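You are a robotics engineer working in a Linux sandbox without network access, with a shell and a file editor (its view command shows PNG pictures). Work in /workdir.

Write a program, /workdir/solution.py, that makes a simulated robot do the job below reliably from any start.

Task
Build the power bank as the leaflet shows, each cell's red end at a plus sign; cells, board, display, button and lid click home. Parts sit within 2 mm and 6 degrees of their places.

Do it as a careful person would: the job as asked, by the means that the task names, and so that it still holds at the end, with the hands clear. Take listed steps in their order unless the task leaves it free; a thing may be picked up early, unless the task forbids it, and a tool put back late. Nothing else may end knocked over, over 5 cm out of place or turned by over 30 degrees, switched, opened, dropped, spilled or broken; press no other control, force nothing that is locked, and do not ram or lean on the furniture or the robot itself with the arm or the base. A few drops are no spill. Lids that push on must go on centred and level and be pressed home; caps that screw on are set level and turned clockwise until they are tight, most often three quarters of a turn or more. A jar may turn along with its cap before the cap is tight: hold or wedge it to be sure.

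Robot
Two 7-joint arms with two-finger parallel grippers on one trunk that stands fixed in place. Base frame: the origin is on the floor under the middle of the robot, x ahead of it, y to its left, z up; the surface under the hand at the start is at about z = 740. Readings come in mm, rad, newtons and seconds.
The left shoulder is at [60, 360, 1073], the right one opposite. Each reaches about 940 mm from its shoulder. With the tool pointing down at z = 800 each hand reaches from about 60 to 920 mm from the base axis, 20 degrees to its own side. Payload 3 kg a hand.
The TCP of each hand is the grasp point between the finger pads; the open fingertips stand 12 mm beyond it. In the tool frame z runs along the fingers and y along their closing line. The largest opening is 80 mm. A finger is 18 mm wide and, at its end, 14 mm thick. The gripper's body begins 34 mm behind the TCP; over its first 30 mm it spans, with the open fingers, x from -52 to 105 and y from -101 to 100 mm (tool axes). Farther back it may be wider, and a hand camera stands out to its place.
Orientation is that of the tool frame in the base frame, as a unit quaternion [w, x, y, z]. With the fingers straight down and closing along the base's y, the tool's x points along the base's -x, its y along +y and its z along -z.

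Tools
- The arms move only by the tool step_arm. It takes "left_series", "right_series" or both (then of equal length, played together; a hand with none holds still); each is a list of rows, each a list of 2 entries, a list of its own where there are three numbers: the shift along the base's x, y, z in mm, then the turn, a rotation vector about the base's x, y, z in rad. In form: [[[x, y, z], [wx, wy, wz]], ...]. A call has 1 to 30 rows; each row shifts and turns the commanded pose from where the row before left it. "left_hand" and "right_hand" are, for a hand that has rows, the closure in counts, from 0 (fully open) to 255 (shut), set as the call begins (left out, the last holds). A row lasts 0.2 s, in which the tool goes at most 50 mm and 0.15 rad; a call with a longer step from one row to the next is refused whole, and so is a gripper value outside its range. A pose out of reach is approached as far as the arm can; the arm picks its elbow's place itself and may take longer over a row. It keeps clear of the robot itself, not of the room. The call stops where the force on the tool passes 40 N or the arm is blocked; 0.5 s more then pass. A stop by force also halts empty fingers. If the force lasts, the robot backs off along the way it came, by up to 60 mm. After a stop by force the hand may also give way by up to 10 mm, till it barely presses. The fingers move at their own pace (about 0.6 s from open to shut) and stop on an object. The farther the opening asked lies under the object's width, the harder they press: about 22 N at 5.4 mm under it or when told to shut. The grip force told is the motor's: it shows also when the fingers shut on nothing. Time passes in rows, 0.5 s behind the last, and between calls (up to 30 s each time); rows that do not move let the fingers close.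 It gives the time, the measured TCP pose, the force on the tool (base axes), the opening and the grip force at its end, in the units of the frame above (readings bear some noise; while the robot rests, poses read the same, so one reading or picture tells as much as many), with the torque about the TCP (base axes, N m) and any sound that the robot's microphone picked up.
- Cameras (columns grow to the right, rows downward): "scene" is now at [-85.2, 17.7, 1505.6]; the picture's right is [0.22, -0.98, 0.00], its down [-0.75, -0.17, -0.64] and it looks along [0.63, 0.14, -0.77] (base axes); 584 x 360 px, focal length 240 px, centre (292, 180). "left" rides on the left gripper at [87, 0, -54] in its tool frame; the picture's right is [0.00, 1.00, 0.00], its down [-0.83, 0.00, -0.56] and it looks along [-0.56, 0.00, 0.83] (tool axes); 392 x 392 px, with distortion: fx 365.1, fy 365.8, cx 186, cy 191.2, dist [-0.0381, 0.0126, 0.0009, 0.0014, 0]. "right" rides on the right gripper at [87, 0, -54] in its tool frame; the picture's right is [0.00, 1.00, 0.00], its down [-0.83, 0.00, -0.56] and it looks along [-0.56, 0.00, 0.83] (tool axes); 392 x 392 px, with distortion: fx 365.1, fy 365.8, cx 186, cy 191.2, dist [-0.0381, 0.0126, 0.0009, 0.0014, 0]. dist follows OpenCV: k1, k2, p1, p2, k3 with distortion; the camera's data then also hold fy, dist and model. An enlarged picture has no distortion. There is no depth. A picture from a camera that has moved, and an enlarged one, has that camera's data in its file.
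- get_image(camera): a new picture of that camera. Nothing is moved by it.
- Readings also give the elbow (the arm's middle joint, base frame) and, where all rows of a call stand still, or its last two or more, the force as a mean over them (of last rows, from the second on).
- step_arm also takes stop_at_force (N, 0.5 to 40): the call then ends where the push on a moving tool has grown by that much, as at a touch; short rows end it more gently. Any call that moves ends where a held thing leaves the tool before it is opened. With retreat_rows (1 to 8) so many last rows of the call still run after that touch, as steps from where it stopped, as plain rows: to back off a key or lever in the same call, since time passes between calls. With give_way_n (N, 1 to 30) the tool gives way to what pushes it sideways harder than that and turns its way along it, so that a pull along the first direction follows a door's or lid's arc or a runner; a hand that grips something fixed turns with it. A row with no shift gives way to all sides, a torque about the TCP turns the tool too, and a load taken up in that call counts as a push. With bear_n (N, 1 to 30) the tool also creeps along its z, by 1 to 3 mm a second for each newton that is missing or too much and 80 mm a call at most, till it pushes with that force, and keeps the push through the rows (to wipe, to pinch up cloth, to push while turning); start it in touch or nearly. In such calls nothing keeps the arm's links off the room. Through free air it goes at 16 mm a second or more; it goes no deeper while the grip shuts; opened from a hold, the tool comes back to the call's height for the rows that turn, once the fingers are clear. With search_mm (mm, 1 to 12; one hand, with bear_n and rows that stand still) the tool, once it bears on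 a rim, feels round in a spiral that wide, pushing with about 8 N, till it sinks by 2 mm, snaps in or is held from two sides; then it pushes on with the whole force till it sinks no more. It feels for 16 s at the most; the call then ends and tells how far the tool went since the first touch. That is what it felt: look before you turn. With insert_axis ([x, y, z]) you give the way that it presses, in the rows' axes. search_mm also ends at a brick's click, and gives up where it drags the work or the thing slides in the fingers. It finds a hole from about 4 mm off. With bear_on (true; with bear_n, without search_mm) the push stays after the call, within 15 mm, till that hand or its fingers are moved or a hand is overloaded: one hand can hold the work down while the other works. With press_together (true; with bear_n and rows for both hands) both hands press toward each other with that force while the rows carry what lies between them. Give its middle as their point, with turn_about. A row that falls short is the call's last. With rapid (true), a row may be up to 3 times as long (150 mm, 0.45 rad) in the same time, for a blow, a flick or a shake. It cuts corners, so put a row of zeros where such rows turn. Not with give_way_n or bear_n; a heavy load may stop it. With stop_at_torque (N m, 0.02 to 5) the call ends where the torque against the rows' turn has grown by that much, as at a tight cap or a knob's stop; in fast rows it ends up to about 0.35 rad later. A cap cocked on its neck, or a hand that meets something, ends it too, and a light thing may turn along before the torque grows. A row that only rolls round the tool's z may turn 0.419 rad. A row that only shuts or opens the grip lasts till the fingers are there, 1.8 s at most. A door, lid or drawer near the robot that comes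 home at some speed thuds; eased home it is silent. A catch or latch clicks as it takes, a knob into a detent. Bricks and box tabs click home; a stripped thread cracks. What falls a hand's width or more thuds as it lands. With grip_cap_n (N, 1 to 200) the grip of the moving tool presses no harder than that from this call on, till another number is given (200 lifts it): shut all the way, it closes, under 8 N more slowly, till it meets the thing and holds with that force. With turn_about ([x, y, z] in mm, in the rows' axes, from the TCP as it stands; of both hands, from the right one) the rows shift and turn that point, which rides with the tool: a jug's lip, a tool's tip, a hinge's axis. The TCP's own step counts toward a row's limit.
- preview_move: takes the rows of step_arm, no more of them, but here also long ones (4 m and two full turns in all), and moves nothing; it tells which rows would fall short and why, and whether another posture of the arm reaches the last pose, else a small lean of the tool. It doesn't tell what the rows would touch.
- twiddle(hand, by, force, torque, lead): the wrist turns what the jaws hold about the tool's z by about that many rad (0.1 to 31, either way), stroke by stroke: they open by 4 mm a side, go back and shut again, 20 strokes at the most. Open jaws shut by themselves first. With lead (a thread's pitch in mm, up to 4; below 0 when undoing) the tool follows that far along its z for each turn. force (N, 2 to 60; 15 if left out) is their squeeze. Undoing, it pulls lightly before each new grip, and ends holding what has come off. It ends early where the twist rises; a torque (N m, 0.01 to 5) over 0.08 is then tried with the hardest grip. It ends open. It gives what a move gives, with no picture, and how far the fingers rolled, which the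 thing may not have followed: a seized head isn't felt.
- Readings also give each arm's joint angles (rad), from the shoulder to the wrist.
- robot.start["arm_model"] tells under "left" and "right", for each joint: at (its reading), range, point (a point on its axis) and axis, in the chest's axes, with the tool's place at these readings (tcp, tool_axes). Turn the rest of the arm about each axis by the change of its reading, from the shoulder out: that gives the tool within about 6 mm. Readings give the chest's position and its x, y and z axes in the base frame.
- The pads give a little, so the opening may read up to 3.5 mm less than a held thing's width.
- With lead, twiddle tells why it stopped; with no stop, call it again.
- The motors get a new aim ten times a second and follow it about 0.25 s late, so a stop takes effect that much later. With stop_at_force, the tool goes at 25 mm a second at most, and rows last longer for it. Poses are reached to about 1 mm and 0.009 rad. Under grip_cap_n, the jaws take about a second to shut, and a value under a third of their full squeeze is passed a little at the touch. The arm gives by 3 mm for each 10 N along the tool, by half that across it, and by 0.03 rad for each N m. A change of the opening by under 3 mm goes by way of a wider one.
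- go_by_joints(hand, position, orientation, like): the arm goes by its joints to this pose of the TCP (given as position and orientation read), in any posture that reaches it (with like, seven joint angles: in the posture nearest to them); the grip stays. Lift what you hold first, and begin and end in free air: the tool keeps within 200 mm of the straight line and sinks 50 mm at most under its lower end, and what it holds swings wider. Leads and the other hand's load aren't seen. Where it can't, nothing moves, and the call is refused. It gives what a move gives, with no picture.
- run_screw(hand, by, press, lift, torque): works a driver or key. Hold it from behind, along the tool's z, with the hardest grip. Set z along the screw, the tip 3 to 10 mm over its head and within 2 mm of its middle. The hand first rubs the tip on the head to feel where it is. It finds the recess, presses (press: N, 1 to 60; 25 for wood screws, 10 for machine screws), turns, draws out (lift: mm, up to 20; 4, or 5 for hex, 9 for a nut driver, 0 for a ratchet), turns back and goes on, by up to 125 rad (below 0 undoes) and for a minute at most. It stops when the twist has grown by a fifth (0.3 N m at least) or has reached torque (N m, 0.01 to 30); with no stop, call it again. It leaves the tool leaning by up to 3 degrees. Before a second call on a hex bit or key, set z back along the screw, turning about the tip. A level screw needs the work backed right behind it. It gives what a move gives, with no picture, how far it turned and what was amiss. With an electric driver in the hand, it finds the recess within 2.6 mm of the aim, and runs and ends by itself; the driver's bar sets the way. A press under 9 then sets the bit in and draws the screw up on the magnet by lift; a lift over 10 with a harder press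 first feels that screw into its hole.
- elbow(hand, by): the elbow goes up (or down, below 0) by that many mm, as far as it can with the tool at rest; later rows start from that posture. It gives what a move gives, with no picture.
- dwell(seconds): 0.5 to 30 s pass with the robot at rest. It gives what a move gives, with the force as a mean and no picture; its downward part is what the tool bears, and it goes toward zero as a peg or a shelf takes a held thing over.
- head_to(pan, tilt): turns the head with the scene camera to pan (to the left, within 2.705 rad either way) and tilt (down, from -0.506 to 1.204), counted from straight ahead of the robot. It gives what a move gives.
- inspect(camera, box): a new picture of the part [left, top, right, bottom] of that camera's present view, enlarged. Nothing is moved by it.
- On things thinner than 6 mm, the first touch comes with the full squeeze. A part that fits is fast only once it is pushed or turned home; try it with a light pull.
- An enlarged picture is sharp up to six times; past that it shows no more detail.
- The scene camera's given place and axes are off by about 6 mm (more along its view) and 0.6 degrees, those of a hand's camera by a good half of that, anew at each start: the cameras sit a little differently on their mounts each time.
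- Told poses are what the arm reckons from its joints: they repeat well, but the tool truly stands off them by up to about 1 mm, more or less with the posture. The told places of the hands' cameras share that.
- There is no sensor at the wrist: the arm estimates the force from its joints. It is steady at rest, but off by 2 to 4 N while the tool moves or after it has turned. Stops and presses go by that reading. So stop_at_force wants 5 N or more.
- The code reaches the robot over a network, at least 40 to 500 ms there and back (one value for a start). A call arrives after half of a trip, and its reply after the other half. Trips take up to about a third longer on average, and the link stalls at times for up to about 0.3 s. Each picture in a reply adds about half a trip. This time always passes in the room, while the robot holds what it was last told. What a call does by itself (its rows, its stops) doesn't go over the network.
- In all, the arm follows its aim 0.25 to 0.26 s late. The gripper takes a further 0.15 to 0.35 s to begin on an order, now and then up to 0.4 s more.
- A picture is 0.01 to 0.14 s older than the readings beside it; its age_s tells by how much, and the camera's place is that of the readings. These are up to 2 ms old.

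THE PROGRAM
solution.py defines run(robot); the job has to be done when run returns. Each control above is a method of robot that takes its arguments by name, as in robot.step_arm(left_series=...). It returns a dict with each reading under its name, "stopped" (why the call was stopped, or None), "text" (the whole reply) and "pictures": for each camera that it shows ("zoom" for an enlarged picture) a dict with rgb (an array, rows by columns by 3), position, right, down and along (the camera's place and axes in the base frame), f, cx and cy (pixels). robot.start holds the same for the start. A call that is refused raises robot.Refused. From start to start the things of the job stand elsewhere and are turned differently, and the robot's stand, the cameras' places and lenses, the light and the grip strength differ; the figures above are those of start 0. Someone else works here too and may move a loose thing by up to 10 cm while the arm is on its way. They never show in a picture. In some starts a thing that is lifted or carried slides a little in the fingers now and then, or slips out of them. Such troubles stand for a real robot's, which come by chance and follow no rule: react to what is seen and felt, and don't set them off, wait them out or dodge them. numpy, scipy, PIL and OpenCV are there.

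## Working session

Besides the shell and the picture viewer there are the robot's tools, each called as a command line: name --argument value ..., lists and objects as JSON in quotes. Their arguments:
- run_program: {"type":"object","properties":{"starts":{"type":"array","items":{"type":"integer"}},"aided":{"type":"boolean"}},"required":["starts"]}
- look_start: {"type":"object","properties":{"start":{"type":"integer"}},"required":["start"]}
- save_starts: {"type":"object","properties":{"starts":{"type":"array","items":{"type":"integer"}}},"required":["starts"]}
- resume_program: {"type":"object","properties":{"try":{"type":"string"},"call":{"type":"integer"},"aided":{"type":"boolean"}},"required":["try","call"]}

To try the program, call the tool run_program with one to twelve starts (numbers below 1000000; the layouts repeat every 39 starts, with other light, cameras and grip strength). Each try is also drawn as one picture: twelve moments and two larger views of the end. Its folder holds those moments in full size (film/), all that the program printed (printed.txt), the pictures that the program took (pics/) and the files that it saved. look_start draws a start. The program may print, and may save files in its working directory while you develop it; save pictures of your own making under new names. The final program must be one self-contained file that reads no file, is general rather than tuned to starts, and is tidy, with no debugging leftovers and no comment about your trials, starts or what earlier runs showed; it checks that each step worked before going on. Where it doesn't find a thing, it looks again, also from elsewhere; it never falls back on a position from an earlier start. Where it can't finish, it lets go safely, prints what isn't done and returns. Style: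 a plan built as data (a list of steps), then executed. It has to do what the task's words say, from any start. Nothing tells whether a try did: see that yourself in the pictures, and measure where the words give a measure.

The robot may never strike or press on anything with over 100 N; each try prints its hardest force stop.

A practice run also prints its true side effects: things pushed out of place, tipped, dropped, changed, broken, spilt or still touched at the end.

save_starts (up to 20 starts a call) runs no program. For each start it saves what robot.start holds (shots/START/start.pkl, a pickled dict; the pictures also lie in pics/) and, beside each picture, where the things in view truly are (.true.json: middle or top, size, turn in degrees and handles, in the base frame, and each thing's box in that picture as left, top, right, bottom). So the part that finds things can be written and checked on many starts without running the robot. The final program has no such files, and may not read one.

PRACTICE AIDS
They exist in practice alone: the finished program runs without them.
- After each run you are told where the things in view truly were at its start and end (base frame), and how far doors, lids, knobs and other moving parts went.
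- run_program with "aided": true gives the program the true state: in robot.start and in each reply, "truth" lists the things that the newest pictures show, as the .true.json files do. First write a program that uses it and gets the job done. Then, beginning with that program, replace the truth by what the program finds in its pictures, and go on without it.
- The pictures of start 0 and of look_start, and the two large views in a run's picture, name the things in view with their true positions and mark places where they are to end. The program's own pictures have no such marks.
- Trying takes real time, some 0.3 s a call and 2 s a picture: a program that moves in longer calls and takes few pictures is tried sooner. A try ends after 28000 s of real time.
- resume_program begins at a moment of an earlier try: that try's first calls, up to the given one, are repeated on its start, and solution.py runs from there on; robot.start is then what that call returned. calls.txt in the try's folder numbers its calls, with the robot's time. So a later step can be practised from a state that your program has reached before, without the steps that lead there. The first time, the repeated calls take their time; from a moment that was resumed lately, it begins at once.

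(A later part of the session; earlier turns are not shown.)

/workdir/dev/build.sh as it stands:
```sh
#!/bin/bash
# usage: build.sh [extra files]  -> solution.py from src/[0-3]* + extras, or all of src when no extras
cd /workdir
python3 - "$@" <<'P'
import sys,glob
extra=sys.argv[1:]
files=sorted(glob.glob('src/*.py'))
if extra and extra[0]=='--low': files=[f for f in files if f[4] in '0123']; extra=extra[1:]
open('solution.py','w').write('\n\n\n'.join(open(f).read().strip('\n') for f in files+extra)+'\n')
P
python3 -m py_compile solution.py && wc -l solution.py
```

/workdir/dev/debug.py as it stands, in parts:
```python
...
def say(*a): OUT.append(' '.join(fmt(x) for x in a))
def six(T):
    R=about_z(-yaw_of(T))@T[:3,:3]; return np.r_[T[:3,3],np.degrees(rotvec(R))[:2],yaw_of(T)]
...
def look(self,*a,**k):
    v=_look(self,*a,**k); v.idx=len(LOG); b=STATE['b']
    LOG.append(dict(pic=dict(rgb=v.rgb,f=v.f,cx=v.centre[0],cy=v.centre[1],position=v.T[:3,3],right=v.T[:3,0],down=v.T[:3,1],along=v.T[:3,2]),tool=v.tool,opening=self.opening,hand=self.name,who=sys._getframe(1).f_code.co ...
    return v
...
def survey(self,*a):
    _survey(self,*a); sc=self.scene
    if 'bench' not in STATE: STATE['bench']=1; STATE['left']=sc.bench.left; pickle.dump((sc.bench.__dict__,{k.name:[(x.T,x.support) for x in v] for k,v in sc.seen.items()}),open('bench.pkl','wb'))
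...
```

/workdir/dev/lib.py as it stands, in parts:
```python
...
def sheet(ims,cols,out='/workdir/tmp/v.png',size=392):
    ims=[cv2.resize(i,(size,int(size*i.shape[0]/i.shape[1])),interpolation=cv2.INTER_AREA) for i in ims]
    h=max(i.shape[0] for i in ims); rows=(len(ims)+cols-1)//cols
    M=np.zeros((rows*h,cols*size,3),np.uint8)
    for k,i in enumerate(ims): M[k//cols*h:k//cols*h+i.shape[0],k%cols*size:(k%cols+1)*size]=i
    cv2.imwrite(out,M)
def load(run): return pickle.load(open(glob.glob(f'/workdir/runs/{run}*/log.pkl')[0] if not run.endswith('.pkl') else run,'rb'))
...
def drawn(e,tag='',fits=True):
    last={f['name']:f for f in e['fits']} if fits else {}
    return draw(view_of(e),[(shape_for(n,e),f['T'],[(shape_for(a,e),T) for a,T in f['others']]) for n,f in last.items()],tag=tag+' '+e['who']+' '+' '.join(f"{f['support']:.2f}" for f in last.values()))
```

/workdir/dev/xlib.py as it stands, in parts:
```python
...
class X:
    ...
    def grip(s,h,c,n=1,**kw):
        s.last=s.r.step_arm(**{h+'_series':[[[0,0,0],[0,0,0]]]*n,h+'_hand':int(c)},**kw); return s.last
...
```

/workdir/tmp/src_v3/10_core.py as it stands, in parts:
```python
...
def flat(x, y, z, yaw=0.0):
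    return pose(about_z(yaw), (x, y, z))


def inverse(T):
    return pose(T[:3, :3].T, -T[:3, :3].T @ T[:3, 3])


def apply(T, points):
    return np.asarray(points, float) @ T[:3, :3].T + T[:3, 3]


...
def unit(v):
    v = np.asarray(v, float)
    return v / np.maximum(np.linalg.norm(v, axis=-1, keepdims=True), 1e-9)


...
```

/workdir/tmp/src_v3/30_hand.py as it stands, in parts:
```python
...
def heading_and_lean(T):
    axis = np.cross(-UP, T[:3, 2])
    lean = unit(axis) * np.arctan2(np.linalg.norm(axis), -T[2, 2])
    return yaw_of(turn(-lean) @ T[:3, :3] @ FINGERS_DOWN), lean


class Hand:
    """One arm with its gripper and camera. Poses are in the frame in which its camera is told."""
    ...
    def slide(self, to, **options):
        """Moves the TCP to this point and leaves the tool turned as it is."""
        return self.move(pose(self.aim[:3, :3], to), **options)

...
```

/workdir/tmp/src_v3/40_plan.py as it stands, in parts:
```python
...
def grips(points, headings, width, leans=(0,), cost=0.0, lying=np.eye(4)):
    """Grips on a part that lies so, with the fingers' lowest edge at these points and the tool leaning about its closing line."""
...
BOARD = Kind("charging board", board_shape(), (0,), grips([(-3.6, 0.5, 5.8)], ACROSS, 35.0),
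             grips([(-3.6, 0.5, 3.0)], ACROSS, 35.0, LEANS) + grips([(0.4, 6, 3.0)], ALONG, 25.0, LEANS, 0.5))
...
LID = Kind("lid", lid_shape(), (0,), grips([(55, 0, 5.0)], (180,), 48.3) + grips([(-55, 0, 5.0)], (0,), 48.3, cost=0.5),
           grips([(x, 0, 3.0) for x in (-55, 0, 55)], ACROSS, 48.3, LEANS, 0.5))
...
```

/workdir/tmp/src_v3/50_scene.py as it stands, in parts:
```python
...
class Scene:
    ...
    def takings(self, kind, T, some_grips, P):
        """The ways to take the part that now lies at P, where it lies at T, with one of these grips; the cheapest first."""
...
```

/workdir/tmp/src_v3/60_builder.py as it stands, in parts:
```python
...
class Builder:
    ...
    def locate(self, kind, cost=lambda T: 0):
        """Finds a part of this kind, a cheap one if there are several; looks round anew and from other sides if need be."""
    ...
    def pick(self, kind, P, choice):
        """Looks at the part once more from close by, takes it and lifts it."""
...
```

run_program --starts '[33]'

```text
start 33: the program ran to its end; ended at 104 s after 64 calls; force stops 0; side effects: bank board is still touched; picture: runs/041_start33/film.png
truly, at the start (base frame, mm): power bank case middle [670.0, 67.0, 747.0], turned -170.0 degrees; contact bridge middle [624.0, -174.0, 752.0], turned -85.0 degrees; port plate middle [628.0, -216.0, 753.0], turned -85.0 degrees; torch plate middle [631.0, -258.0, 753.0], turned -85.0 degrees; round cell middle [500.0, 281.0, 752.0], turned -20.0 degrees; round cell middle [589.0, 175.0, 749.0], turned 67.0 degrees; round cell middle [644.0, 306.0, 753.0], turned -84.0 degrees; round cell middle [695.0, 156.0, 749.0], turned 77.0 degrees; charging board middle [470.0, -79.0, 758.0], turned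 -163.0 degrees; charge display middle [555.0, -252.0, 754.0], turned -85.0 degrees; power bank lid middle [492.0, 11.0, 747.0], turned 60.0 degrees; cell board middle [619.0, 304.0, 746.0], turned -84.0 degrees; fittings board middle [558.0, -222.0, 745.0], turned -85.0 degrees; torch lamp middle [588.0, -402.0, 754.0], turned -90.0 degrees; round loudspeaker middle [638.0, -402.0, 754.0], turned -90.0 degrees; power bank leaflet middle [917.0, 133.0, 873.0], turned -99.0 degrees
truly, at the end (base frame, mm): power bank case middle [670.0, 67.0, 747.0], turned -170.0 degrees; round cell middle [500.0, 281.0, 752.0], turned -20.0 degrees; round cell middle [589.0, 175.0, 749.0], turned 67.0 degrees; round cell middle [644.0, 306.0, 753.0], turned -84.0 degrees; round cell middle [695.0, 156.0, 749.0], turned 77.0 degrees; charging board middle [464.0, -104.0, 779.0], turned -162.0 degrees; power bank lid middle [485.0, -14.0, 767.0], turned 61.0 degrees; fittings board middle [558.0, -222.0, 745.0], turned -85.0 degrees; main board middle [525.0, -440.0, 752.0], turned -90.0 degrees; small parts board middle [610.0, -440.0, 745.0], turned -90.0 degrees; slim battery middle [698.0, -440.0, 754.0], turned -90.0 degrees; cell board middle [619.0, 304.0, 746.0], turned -84.0 degrees
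seated 0 t=103 wall-elbow 239 back 3
```

```bash
cd /workdir && grep -v "settle\|survey\|calib" runs/041_start33/trace.txt | cut -c1-140 | tail -14; python3 - <<'P'
import sys; sys.path.insert(0,'dev')
from lib import *
L=load('041_start33'); n=len(L); sheet([drawn(L[i],str(i),False) for i in (n-10,n-8,n-5,n-3,n-2,n-1)],3,size=360)
P
```

```text
  confirm lid (0.88 rest 0 [490.9 10.01 747.0] [-0.18 0.45 60.06])
  confirm charging board (0.64 rest 0 [470.4 -79.68 758.7] [0.80 0.01 -162.6])
board in lid frame [-88.04 -27.10 11.15 0.36 0.21 137.3]
    fit#18 pick charging board s=0.72 e=113 [470.2 -79.80 752.0 0.75 -0.04 -162.4] d [-0.25 -0.04 -0.17 0.20]
    fit#18 pick charging board s=0.72 e=113 [470.2 -79.79 752.0 0.68 -0.03 -162.4] d [-0.26 -0.03 -0.17 0.27]
      play t=80 [473.7 -78.61 769.7] aim [473.7 -78.96 769.8] F [0.40 0.80 -0.50] w 47.70  ()
  picked charging board right cost 1.04 w 33.90 twist -61.99
      play t=84 [474.4 -78.82 769.7] aim [474.0 -79.27 767.7] F [-1.50 -0.80 7.30] w 33.90  ()
      play t=87 [474.4 -78.62 769.6] aim [473.9 -79.17 765.7] F [0.20 -2.60 9.40] w 33.90  ()
      play t=90 [474.6 -79.06 768.9] aim [473.9 -79.31 763.9] F [-0.50 -2.20 12.70] w 33.90  ()
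      play t=92 [475.0 -78.82 768.8] aim [473.9 -78.97 762.3] F [0.40 -3.30 13.50] w 34.20  ()
      play t=95 [475.0 -79.05 768.0] aim [474.0 -79.10 760.0] F [-2.10 -4.90 19.10] w 34.20  ()
      play t=97 [475.1 -78.71 767.3] aim [474.2 -79.06 757.7] F [-3.80 -5.60 24.00] w 33.90  ()
      play t=101 [470.9 -99.39 767.0] aim [468.5 -103.4 758.7] F [0.70 6.90 19.10] w 33.90  ()
```

View /workdir/tmp/v.png

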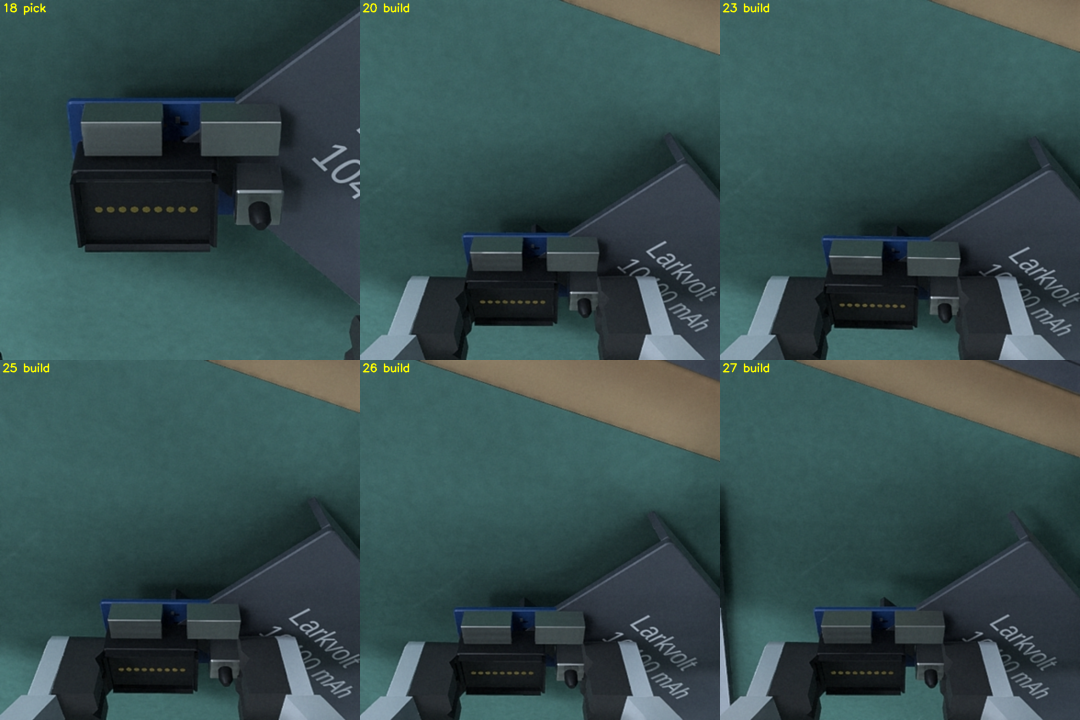

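```bash
cd /workdir; cat > dev/exp10.py <<'E'
def build(b):
    b.survey(); sc=b.scene; sc.case=flat(670,67,740,-170)
    L=b.locate(LID); P=b.locate(BOARD); say('board in lid frame',six(inverse(L)@P))
    right,left=b.hands
    rise=Hand.rise; Hand.rise=lambda *a,**k:None
    c=[c for c in sc.takings(LID,L,grips([(70,0,3.0)],(180,),48.3),L) if c.hand is left][0]
    b.pick(LID,L,c); b.held=None; b.hand=right
    for c in sc.takings(BOARD,P,BOARD.setting,P)[:6]: say(c.cost,c.hand.name,heading_and_lean(P@c.grip.G)[0])
    c=[c for c in sc.takings(BOARD,P,BOARD.setting,P) if c.hand is right][0]
    b.pick(BOARD,P,c); Hand.rise=rise; h=b.hand
    h.look()
    away=unit((P[:3,3]-L[:3,3])*[1,1,0])
    for k in range(8):
        h.slide(h.aim[:3,3]+3*away,stride=1.5,stop_at_force=30); say('left',h.reading['left_position'],h.reading['left_contact_force'])
        if k%2: h.look(apply(h.T,[(0,0,10)]),50)
    h.rise(10,stop_at_force=25); h.look()
Builder.build=build
E
dev/build.sh dev/debug.py dev/exp10.py
```

```text
1904 solution.py
```

run_program --starts '[33]'

```text
start 33: the program ran to its end; ended at 120 s after 69 calls; force stops 0; side effects: bank lid is still touched; picture: runs/042_start33/film.png
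truly, at the start (base frame, mm): power bank case middle [670.0, 67.0, 747.0], turned -170.0 degrees; contact bridge middle [624.0, -174.0, 752.0], turned -85.0 degrees; port plate middle [628.0, -216.0, 753.0], turned -85.0 degrees; torch plate middle [631.0, -258.0, 753.0], turned -85.0 degrees; round cell middle [500.0, 281.0, 752.0], turned -20.0 degrees; round cell middle [589.0, 175.0, 749.0], turned 67.0 degrees; round cell middle [644.0, 306.0, 753.0], turned -84.0 degrees; round cell middle [695.0, 156.0, 749.0], turned 77.0 degrees; charging board middle [470.0, -79.0, 758.0], turned -163.0 degrees; charge display middle [555.0, -252.0, 754.0], turned -85.0 degrees; power bank lid middle [492.0, 11.0, 747.0], turned 60.0 degrees; cell board middle [619.0, 304.0, 746.0], turned -84.0 degrees; fittings board middle [558.0, -222.0, 745.0], turned -85.0 degrees; torch lamp middle [588.0, -402.0, 754.0], turned -90.0 degrees; round loudspeaker middle [638.0, -402.0, 754.0], turned -90.0 degrees; power bank leaflet middle [917.0, 133.0, 873.0], turned -99.0 degrees
truly, at the end (base frame, mm): power bank case middle [670.0, 67.0, 747.0], turned -170.0 degrees; round cell middle [500.0, 281.0, 752.0], turned -20.0 degrees; round cell middle [589.0, 175.0, 749.0], turned 67.0 degrees; round cell middle [644.0, 306.0, 753.0], turned -84.0 degrees; round cell middle [695.0, 156.0, 749.0], turned 77.0 degrees; charging board middle [472.0, -82.0, 759.0], turned -164.0 degrees; power bank lid middle [493.0, 9.0, 747.0], turned 61.0 degrees; fittings board middle [558.0, -222.0, 745.0], turned -85.0 degrees; cell board middle [619.0, 304.0, 746.0], turned -84.0 degrees; main board middle [525.0, -440.0, 752.0], turned -90.0 degrees; small parts board middle [610.0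, -440.0, 745.0], turned -90.0 degrees; power bank leaflet middle [917.0, 133.0, 873.0], turned -99.0 degrees; slim battery middle [698.0, -440.0, 754.0], turned -90.0 degrees
seated 0 t=120 wall-elbow 239 back 2
```

```bash
cd /workdir; grep -v "settle\|survey\|calib" runs/042_start33/trace.txt | tail -30 | cut -c1-220; cat dev/exp10.py; wc -l src/*.py
```

```text
    fit#18 pick lid s=0.92 e=122 [492.0 11.13 740.0 0.11 -0.21 60.21] d [1.25 0.90 -0.30 0.74]
      play t=89 [527.2 70.89 755.3] aim [526.8 71.78 755.2] F [-0.10 0.60 -1.00] w 60.80  ()
  picked lid left cost 0.02 w 48.30 twist -43.36
0.05 right 17.31
0.06 left -162.69
0.25 left 17.31
0.34 right -162.69
1.55 right 17.31
1.56 left -162.69
    fit#19 pick charging board s=0.71 e=113 [470.8 -79.24 752.2 0.10 0.03 -162.5] d [0.29 0.43 0.06 0.82]
    fit#19 pick charging board s=0.71 e=113 [470.8 -79.23 752.2 -0.01 0.05 -162.4] d [0.30 0.43 0.06 0.94]
      play t=100 [475.1 -78.80 770.8] aim [474.4 -78.61 770.0] F [-0.80 -0.50 -1.10] w 47.70  ()
  picked charging board right cost 0.05 w 33.90 twist -61.78
      play t=104 [474.2 -80.55 770.3] aim [473.5 -81.59 770.0] F [1.50 5.30 -1.00] w 33.90  ()
left (526.30 69.60 755.30) (-2.10 -4.00 0.90)
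      play t=106 [473.8 -82.45 770.8] aim [472.8 -84.51 770.0] F [0.80 6.30 0.90] w 33.90  ()
left (525.80 67.80 755.50) (-1.40 -5.30 -0.30)
      play t=108 [474.2 -83.73 770.8] aim [472.4 -87.32 770.2] F [2.40 11.10 -0.20] w 33.90  ()
left (525.70 66.70 755.40) (-2.00 -9.10 1.00)
      play t=110 [473.4 -85.43 771.2] aim [471.7 -90.24 770.2] F [3.30 11.10 0.30] w 33.90  ()
left (525.30 65.20 755.60) (-3.70 -10.60 -0.60)
      play t=112 [472.6 -87.40 771.4] aim [470.9 -93.34 770.0] F [3.20 15.60 0.50] w 33.90  ()
left (524.50 64.40 756.10) (-3.00 -14.90 -0.50)
      play t=114 [471.9 -89.20 771.4] aim [470.2 -96.27 770.0] F [6.80 18.10 -2.10] w 33.90  ()
left (524.30 63.40 756.20) (-5.90 -17.30 1.20)
      play t=116 [471.6 -91.32 771.9] aim [469.8 -99.11 770.0] F [4.10 19.60 -2.00] w 34.20  ()
left (524.30 62.20 756.50) (-4.40 -20.10 -0.30)
      play t=118 [470.2 -94.92 771.3] aim [469.1 -102.0 770.0] F [1.20 18.90 -1.30] w 33.90  ()
left (525.60 63.60 756.70) (-2.90 -17.80 0.90)
      play t=120 [469.9 -103.5 779.5] aim [469.9 -103.5 779.5] F [-0.10 -0.20 0.90] w 0.00 stopped in row 4 (right hand): the held thing left the tool; (stopped in row 4 (right hand): the held thing left the tool; the co
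def build(b):
    b.survey(); sc=b.scene; sc.case=flat(670,67,740,-170)
    L=b.locate(LID); P=b.locate(BOARD); say('board in lid frame',six(inverse(L)@P))
    right,left=b.hands
    rise=Hand.rise; Hand.rise=lambda *a,**k:None
    c=[c for c in sc.takings(LID,L,grips([(70,0,3.0)],(180,),48.3),L) if c.hand is left][0]
    b.pick(LID,L,c); b.held=None; b.hand=right
    for c in sc.takings(BOARD,P,BOARD.setting,P)[:6]: say(c.cost,c.hand.name,heading_and_lean(P@c.grip.G)[0])
    c=[c for c in sc.takings(BOARD,P,BOARD.setting,P) if c.hand is right][0]
    b.pick(BOARD,P,c); Hand.rise=rise; h=b.hand
    h.look()
    away=unit((P[:3,3]-L[:3,3])*[1,1,0])
    for k in range(8):
        h.slide(h.aim[:3,3]+3*away,stride=1.5,stop_at_force=30); say('left',h.reading['left_position'],h.reading['left_contact_force'])
        if k%2: h.look(apply(h.T,[(0,0,10)]),50)
    h.rise(10,stop_at_force=25); h.look()
Builder.build=build
   13 src/00_head.py
  390 src/10_core.py
  173 src/20_shapes.py
  203 src/25_finding.py
  168 src/30_hand.py
  157 src/40_plan.py
  237 src/50_scene.py
  435 src/60_builder.py
 1776 total
```

```bash
cd /workdir; cat src/20_shapes.py
```

```text
# ---------------------------------------------------------------- the kit (mm, z = 0 at a part's underside)

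FLOOR = 1.57
CHANNEL = 11.11
PLUS_MARKS = (-25.87, 44.74)
MINUS_MARKS = (-74.02, -3.36)
CELL_RADIUS = 9.19
SOCKET = (-3.6, 6.1)
SWITCH = (-3.6, -13.05)
SIDES = (-1, 1)


def case_shape():
    s = Shape(6.0)
    s.block((-92, 92), (-24.3, 24.3), (0, FLOOR))
    long, wide = 4.03, 0.93
    arm = np.array([(long, -wide), (long, wide), (wide, wide)])
    cross = np.concatenate([arm @ about_z(a)[:2, :2].T for a in (0, 90, 180, 270)])
    for k in SIDES:
        s.block((-92, 92), (k * 20.67, k * 24.37), (0, 9))
        s.block((-92, 92), (k * 20.67, k * 21.98), (9, 10.9), "t")
        s.line((-92, k * 24.37, 9), (92, k * 24.37, 9))
        s.line((-92, k * 21.98, 9), (92, k * 21.98, 9))
        for x in (-92, 92):
            s.line((x, k * 24.37, FLOOR), (x, k * 24.37, 9))
            s.line((x, k * 21.98, 9), (x, k * 24.37, 9))
        s.block((k * 91.2, k * 92.0), (-18.3, 18.3), (FLOOR, 5.73))
        s.line((k * 92.0, -18.3, 5.73), (k * 92.0, 18.3, 5.73))
        for x in MINUS_MARKS:
            s.patch(2, FLOOR, (x - wide, x + wide), (k * CHANNEL - long, k * CHANNEL + long))
        for x in PLUS_MARKS:
            s.loop([(x + a, k * CHANNEL + b, FLOOR) for a, b in cross])
        for x in (61, 79):
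            s.ring(2, 5.58, (x, k * 15), 2.56, 10)
            s.rod(2, (FLOOR, 5.58), (x, k * 15), 2.56)
        s.block((55.7, 84.4), (k * 19.3, k * 20.67), (FLOOR, 7.5))
    for xs in ((-84.97, -83.02), (53.81, 55.77)):
        s.block(xs, (-20.57, 20.57), (FLOOR, 14.38), "t")
    for xs in ((-83.02, -16.81), (-12.36, 53.81)):
        s.block(xs, (-1.51, 1.51), (FLOOR, 10.9), "t")
    s.block((83.4, 84.51), (-19.3, 19.3), (FLOOR, 8.16))
    s.line((84.51, -19.3, 8.16), (84.51, 19.3, 8.16))
    s.paint("cream", (-92, 92), (-24.3, 24.3), (0, 8), 12)
    return s


def paint_plate(s, colour, half, height, above, beside):
    """Colours a plate's rim, and its faces above and beside what is set into them."""
    s.paint(colour, (-half, half), (-20.3, 20.3), (0, height), 3.5, "yz")
    s.paint(colour, (-half, half), (-20.3, 20.3), (above, height), 3.5, "x")
    for k in SIDES:
        s.paint(colour, (-half, half), (k * beside, k * 20.3), (3, above), 3.5, "x")


def bridge_shape():
    s = Shape(3.5)
    s.block((-1.81, 1.81), (-20.26, 20.26), (0, 16.15), "tbu")
    for x, y in product((-1.86, 1.86), (-CHANNEL, CHANNEL)):
        s.ring(0, x, (y, 8.27), 4.6, 14)
    paint_plate(s, "yellow", 1.81, 16.15, 13.2, 16.2)
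    return s


def torch_shape():
    s = Shape(3.5)
    s.block((-2.3, 2.3), (-20.26, 20.26), (0, 18.05), "tbu")
    for k in SIDES:
        s.ring(0, k * 2.4, (0, 8.85), 6.6, 16)
        s.ring(0, k * 2.45, (0, 8.85), 3.6, 12)
    paint_plate(s, "orange", 2.3, 18.05, 15.6, 7.5)
    return s


def port_shape():
    s = Shape(3.5)
    s.block((-2.3, 2.3), (-20.26, 20.26), (0, 18.05), "tbu")
    for j, k in product(SIDES, SIDES):
        s.patch(0, j * 2.37, (k * 2.64, k * 16.45), (4.82, 10.41))
        s.patch(0, j * 2.38, (k * 3.45, k * 15.65), (5.69, 9.85))
    paint_plate(s, "black", 2.3, 18.05, 11.0, 17.0)
    for k in SIDES:
        s.paint("blue", (-2.3, 2.3), (k * 4, k * 15), (6.5, 9.0), 3, "x")
    return s


def cell_shape():
    """The cell lies along x about its middle, the red end toward +x."""
    s = Shape(5.0)
    s.rod(0, (-31.97, 31.97), (0, 0), 8.73)
    s.rod(0, (-31.5, 31.5), (0, 0), CELL_RADIUS, (-31, 31))
    s.ring(0, 24.12, (0, 0), CELL_RADIUS, 24)
    for x in (-31.97, 31.97):
        s.ring(0, x, (0, 0), 8.73, 24)
    s.paint_round("red", 0, (24.12, 31.97), CELL_RADIUS, 3)
    s.paint_round("green", 0, (-31.97, 24.12), CELL_RADIUS, 8)
    return s


def board_shape():
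    s = Shape(3.5)
    s.block((-12.97, 12.97), (-19.03, 19.03), (0.1, 1.0), "tb")
    xs, ys = (-11.99, 4.78), (-5.57, 17.89)
    s.block(xs, ys, (1.0, 9.3), "bu")
    s.patch(2, 11.1, xs, ys)
    for x in (xs[0], xs[1] - 0.8):
        s.block((x, x + 0.8), ys, (9.3, 11.1))
    for y in (ys[0], ys[1] - 0.8):
        s.block(xs, (y, y + 0.8), (9.3, 11.1))
    for k in range(-4, 5):
        s.ring(2, 9.3, (SOCKET[0], SOCKET[1] + 2 * k), 0.69, 4)
    s.block((SWITCH[0] - 3.89, SWITCH[0] + 3.89), (SWITCH[1] - 3.89, SWITCH[1] + 3.89), (1.0, 8.85), "tu")
    s.rod(2, (8.85, 13), SWITCH, 1.81, (8.85, 10.8))
    for k in SIDES:
        s.block((5.93, 12.97), (k * 3.12, k * 15.88), (1.0, 6.68), "tu")
    s.paint("blue", (-12.97, 12.97), (-19.03, 19.03), (0.1, 1.0), 2.6, "z")
    s.paint("black", xs, ys, (1.0, 11.1), 4.2)
    for k in SIDES:
        s.paint("light", (5.93, 12.97), (k * 3.12, k * 15.88), (1.0, 6.68), 4, "z")
    return s


def display_shape():
    s = Shape(3.0)
    s.block((-6.9, 6.9), (-10.45, 10.45), (0, 5.0), "tbu")
    s.patch(2, 5.0, (-6.03, 6.03), (-9.55, 9.55))
    for k in (-1.5, -0.5, 0.5, 1.5):
        s.patch(2, 5.0, (-3.6, 3.6), (k * 4.05 - 1.41, k * 4.05 + 1.41))
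    s.paint("lime", (-3.6, 3.6), (-7.5, 7.5), (4.0, 5.0), 2, "z")
    s.paint("light", (-6.9, 6.9), (-10.45, 10.45), (1.5, 5.0), 2, "xy")
    s.paint("light", (-6.9, 6.9), (-10.45, 10.45), (0, 1.5), 2.5, "z")
    return s


def button_shape():
    s = Shape(2.5)
    s.rod(2, (0, 8.9), (0, 0), 5.18, (0.7, 8.5))
    s.rod(2, (0, 9.7), (0, 0), 4.42)
    s.ring(2, 9.7, (0, 0), 4.42, 16)
    s.ring(2, 0, (0, 0), 5.18, 16)
    s.ring(2, 0, (0, 0), 1.9, 8)
    s.paint_round("red", 2, (0, 9.7), 5.18, 3)
    s.paint("red", (-4.2, 4.2), (-4.2, 4.2), (0, 9.7), 2.8, "z")
    return s


def lid_shape():
    s = Shape(6.0)
    s.block((-91.95, 91.95), (-24.12, 24.12), (11.5, 13.5), "t")
    for k in SIDES:
        s.block((-91.95, 91.95), (k * 22.2, k * 24.12), (0, 13.5))
        s.line((-91.95, k * 24.12, 0), (91.95, k * 24.12, 0))
        for x in (-91.95, 91.95):
            s.line((x, k * 24.12, 0), (x, k * 24.12, 13.5))
    s.ring(2, 13.5, (66.37, SWITCH[1]), 5.71, 16)
    s.patch(2, 13.5, (59.93, 72.81), (-3.96, 15.94))
    s.paint("dark", (-91.95, 91.95), (-24.12, 24.12), (0, 13.5), 12)
    return s


def finger_shape(opening):
    """Both fingers in the tool frame, with the edges that the hand's own camera sees on them."""
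    s = Shape(3.0)
    for k in SIDES:
        def y(outward):
            return k * (opening / 2 + outward)
        s.block((-9, 8.8), (y(-0.6), y(14.3)), (-5.5, 9.8))
        s.block((-6, 6), (y(-0.6), y(14.3)), (9.8, 12))
        s.block((-11, 11), (y(7), y(22)), (-34, -5.5))
        s.line((8.8, y(9.45), -5), (8.8, y(9.45), 8))
        s.line((8.8, y(14.3), -5), (8.8, y(14.3), 8))
        s.line((8.8, y(1), 9.75), (8.8, y(13), 9.75))
        s.line((8.8, y(1), -5.35), (8.8, y(7.5), -5.35))
    return s
```

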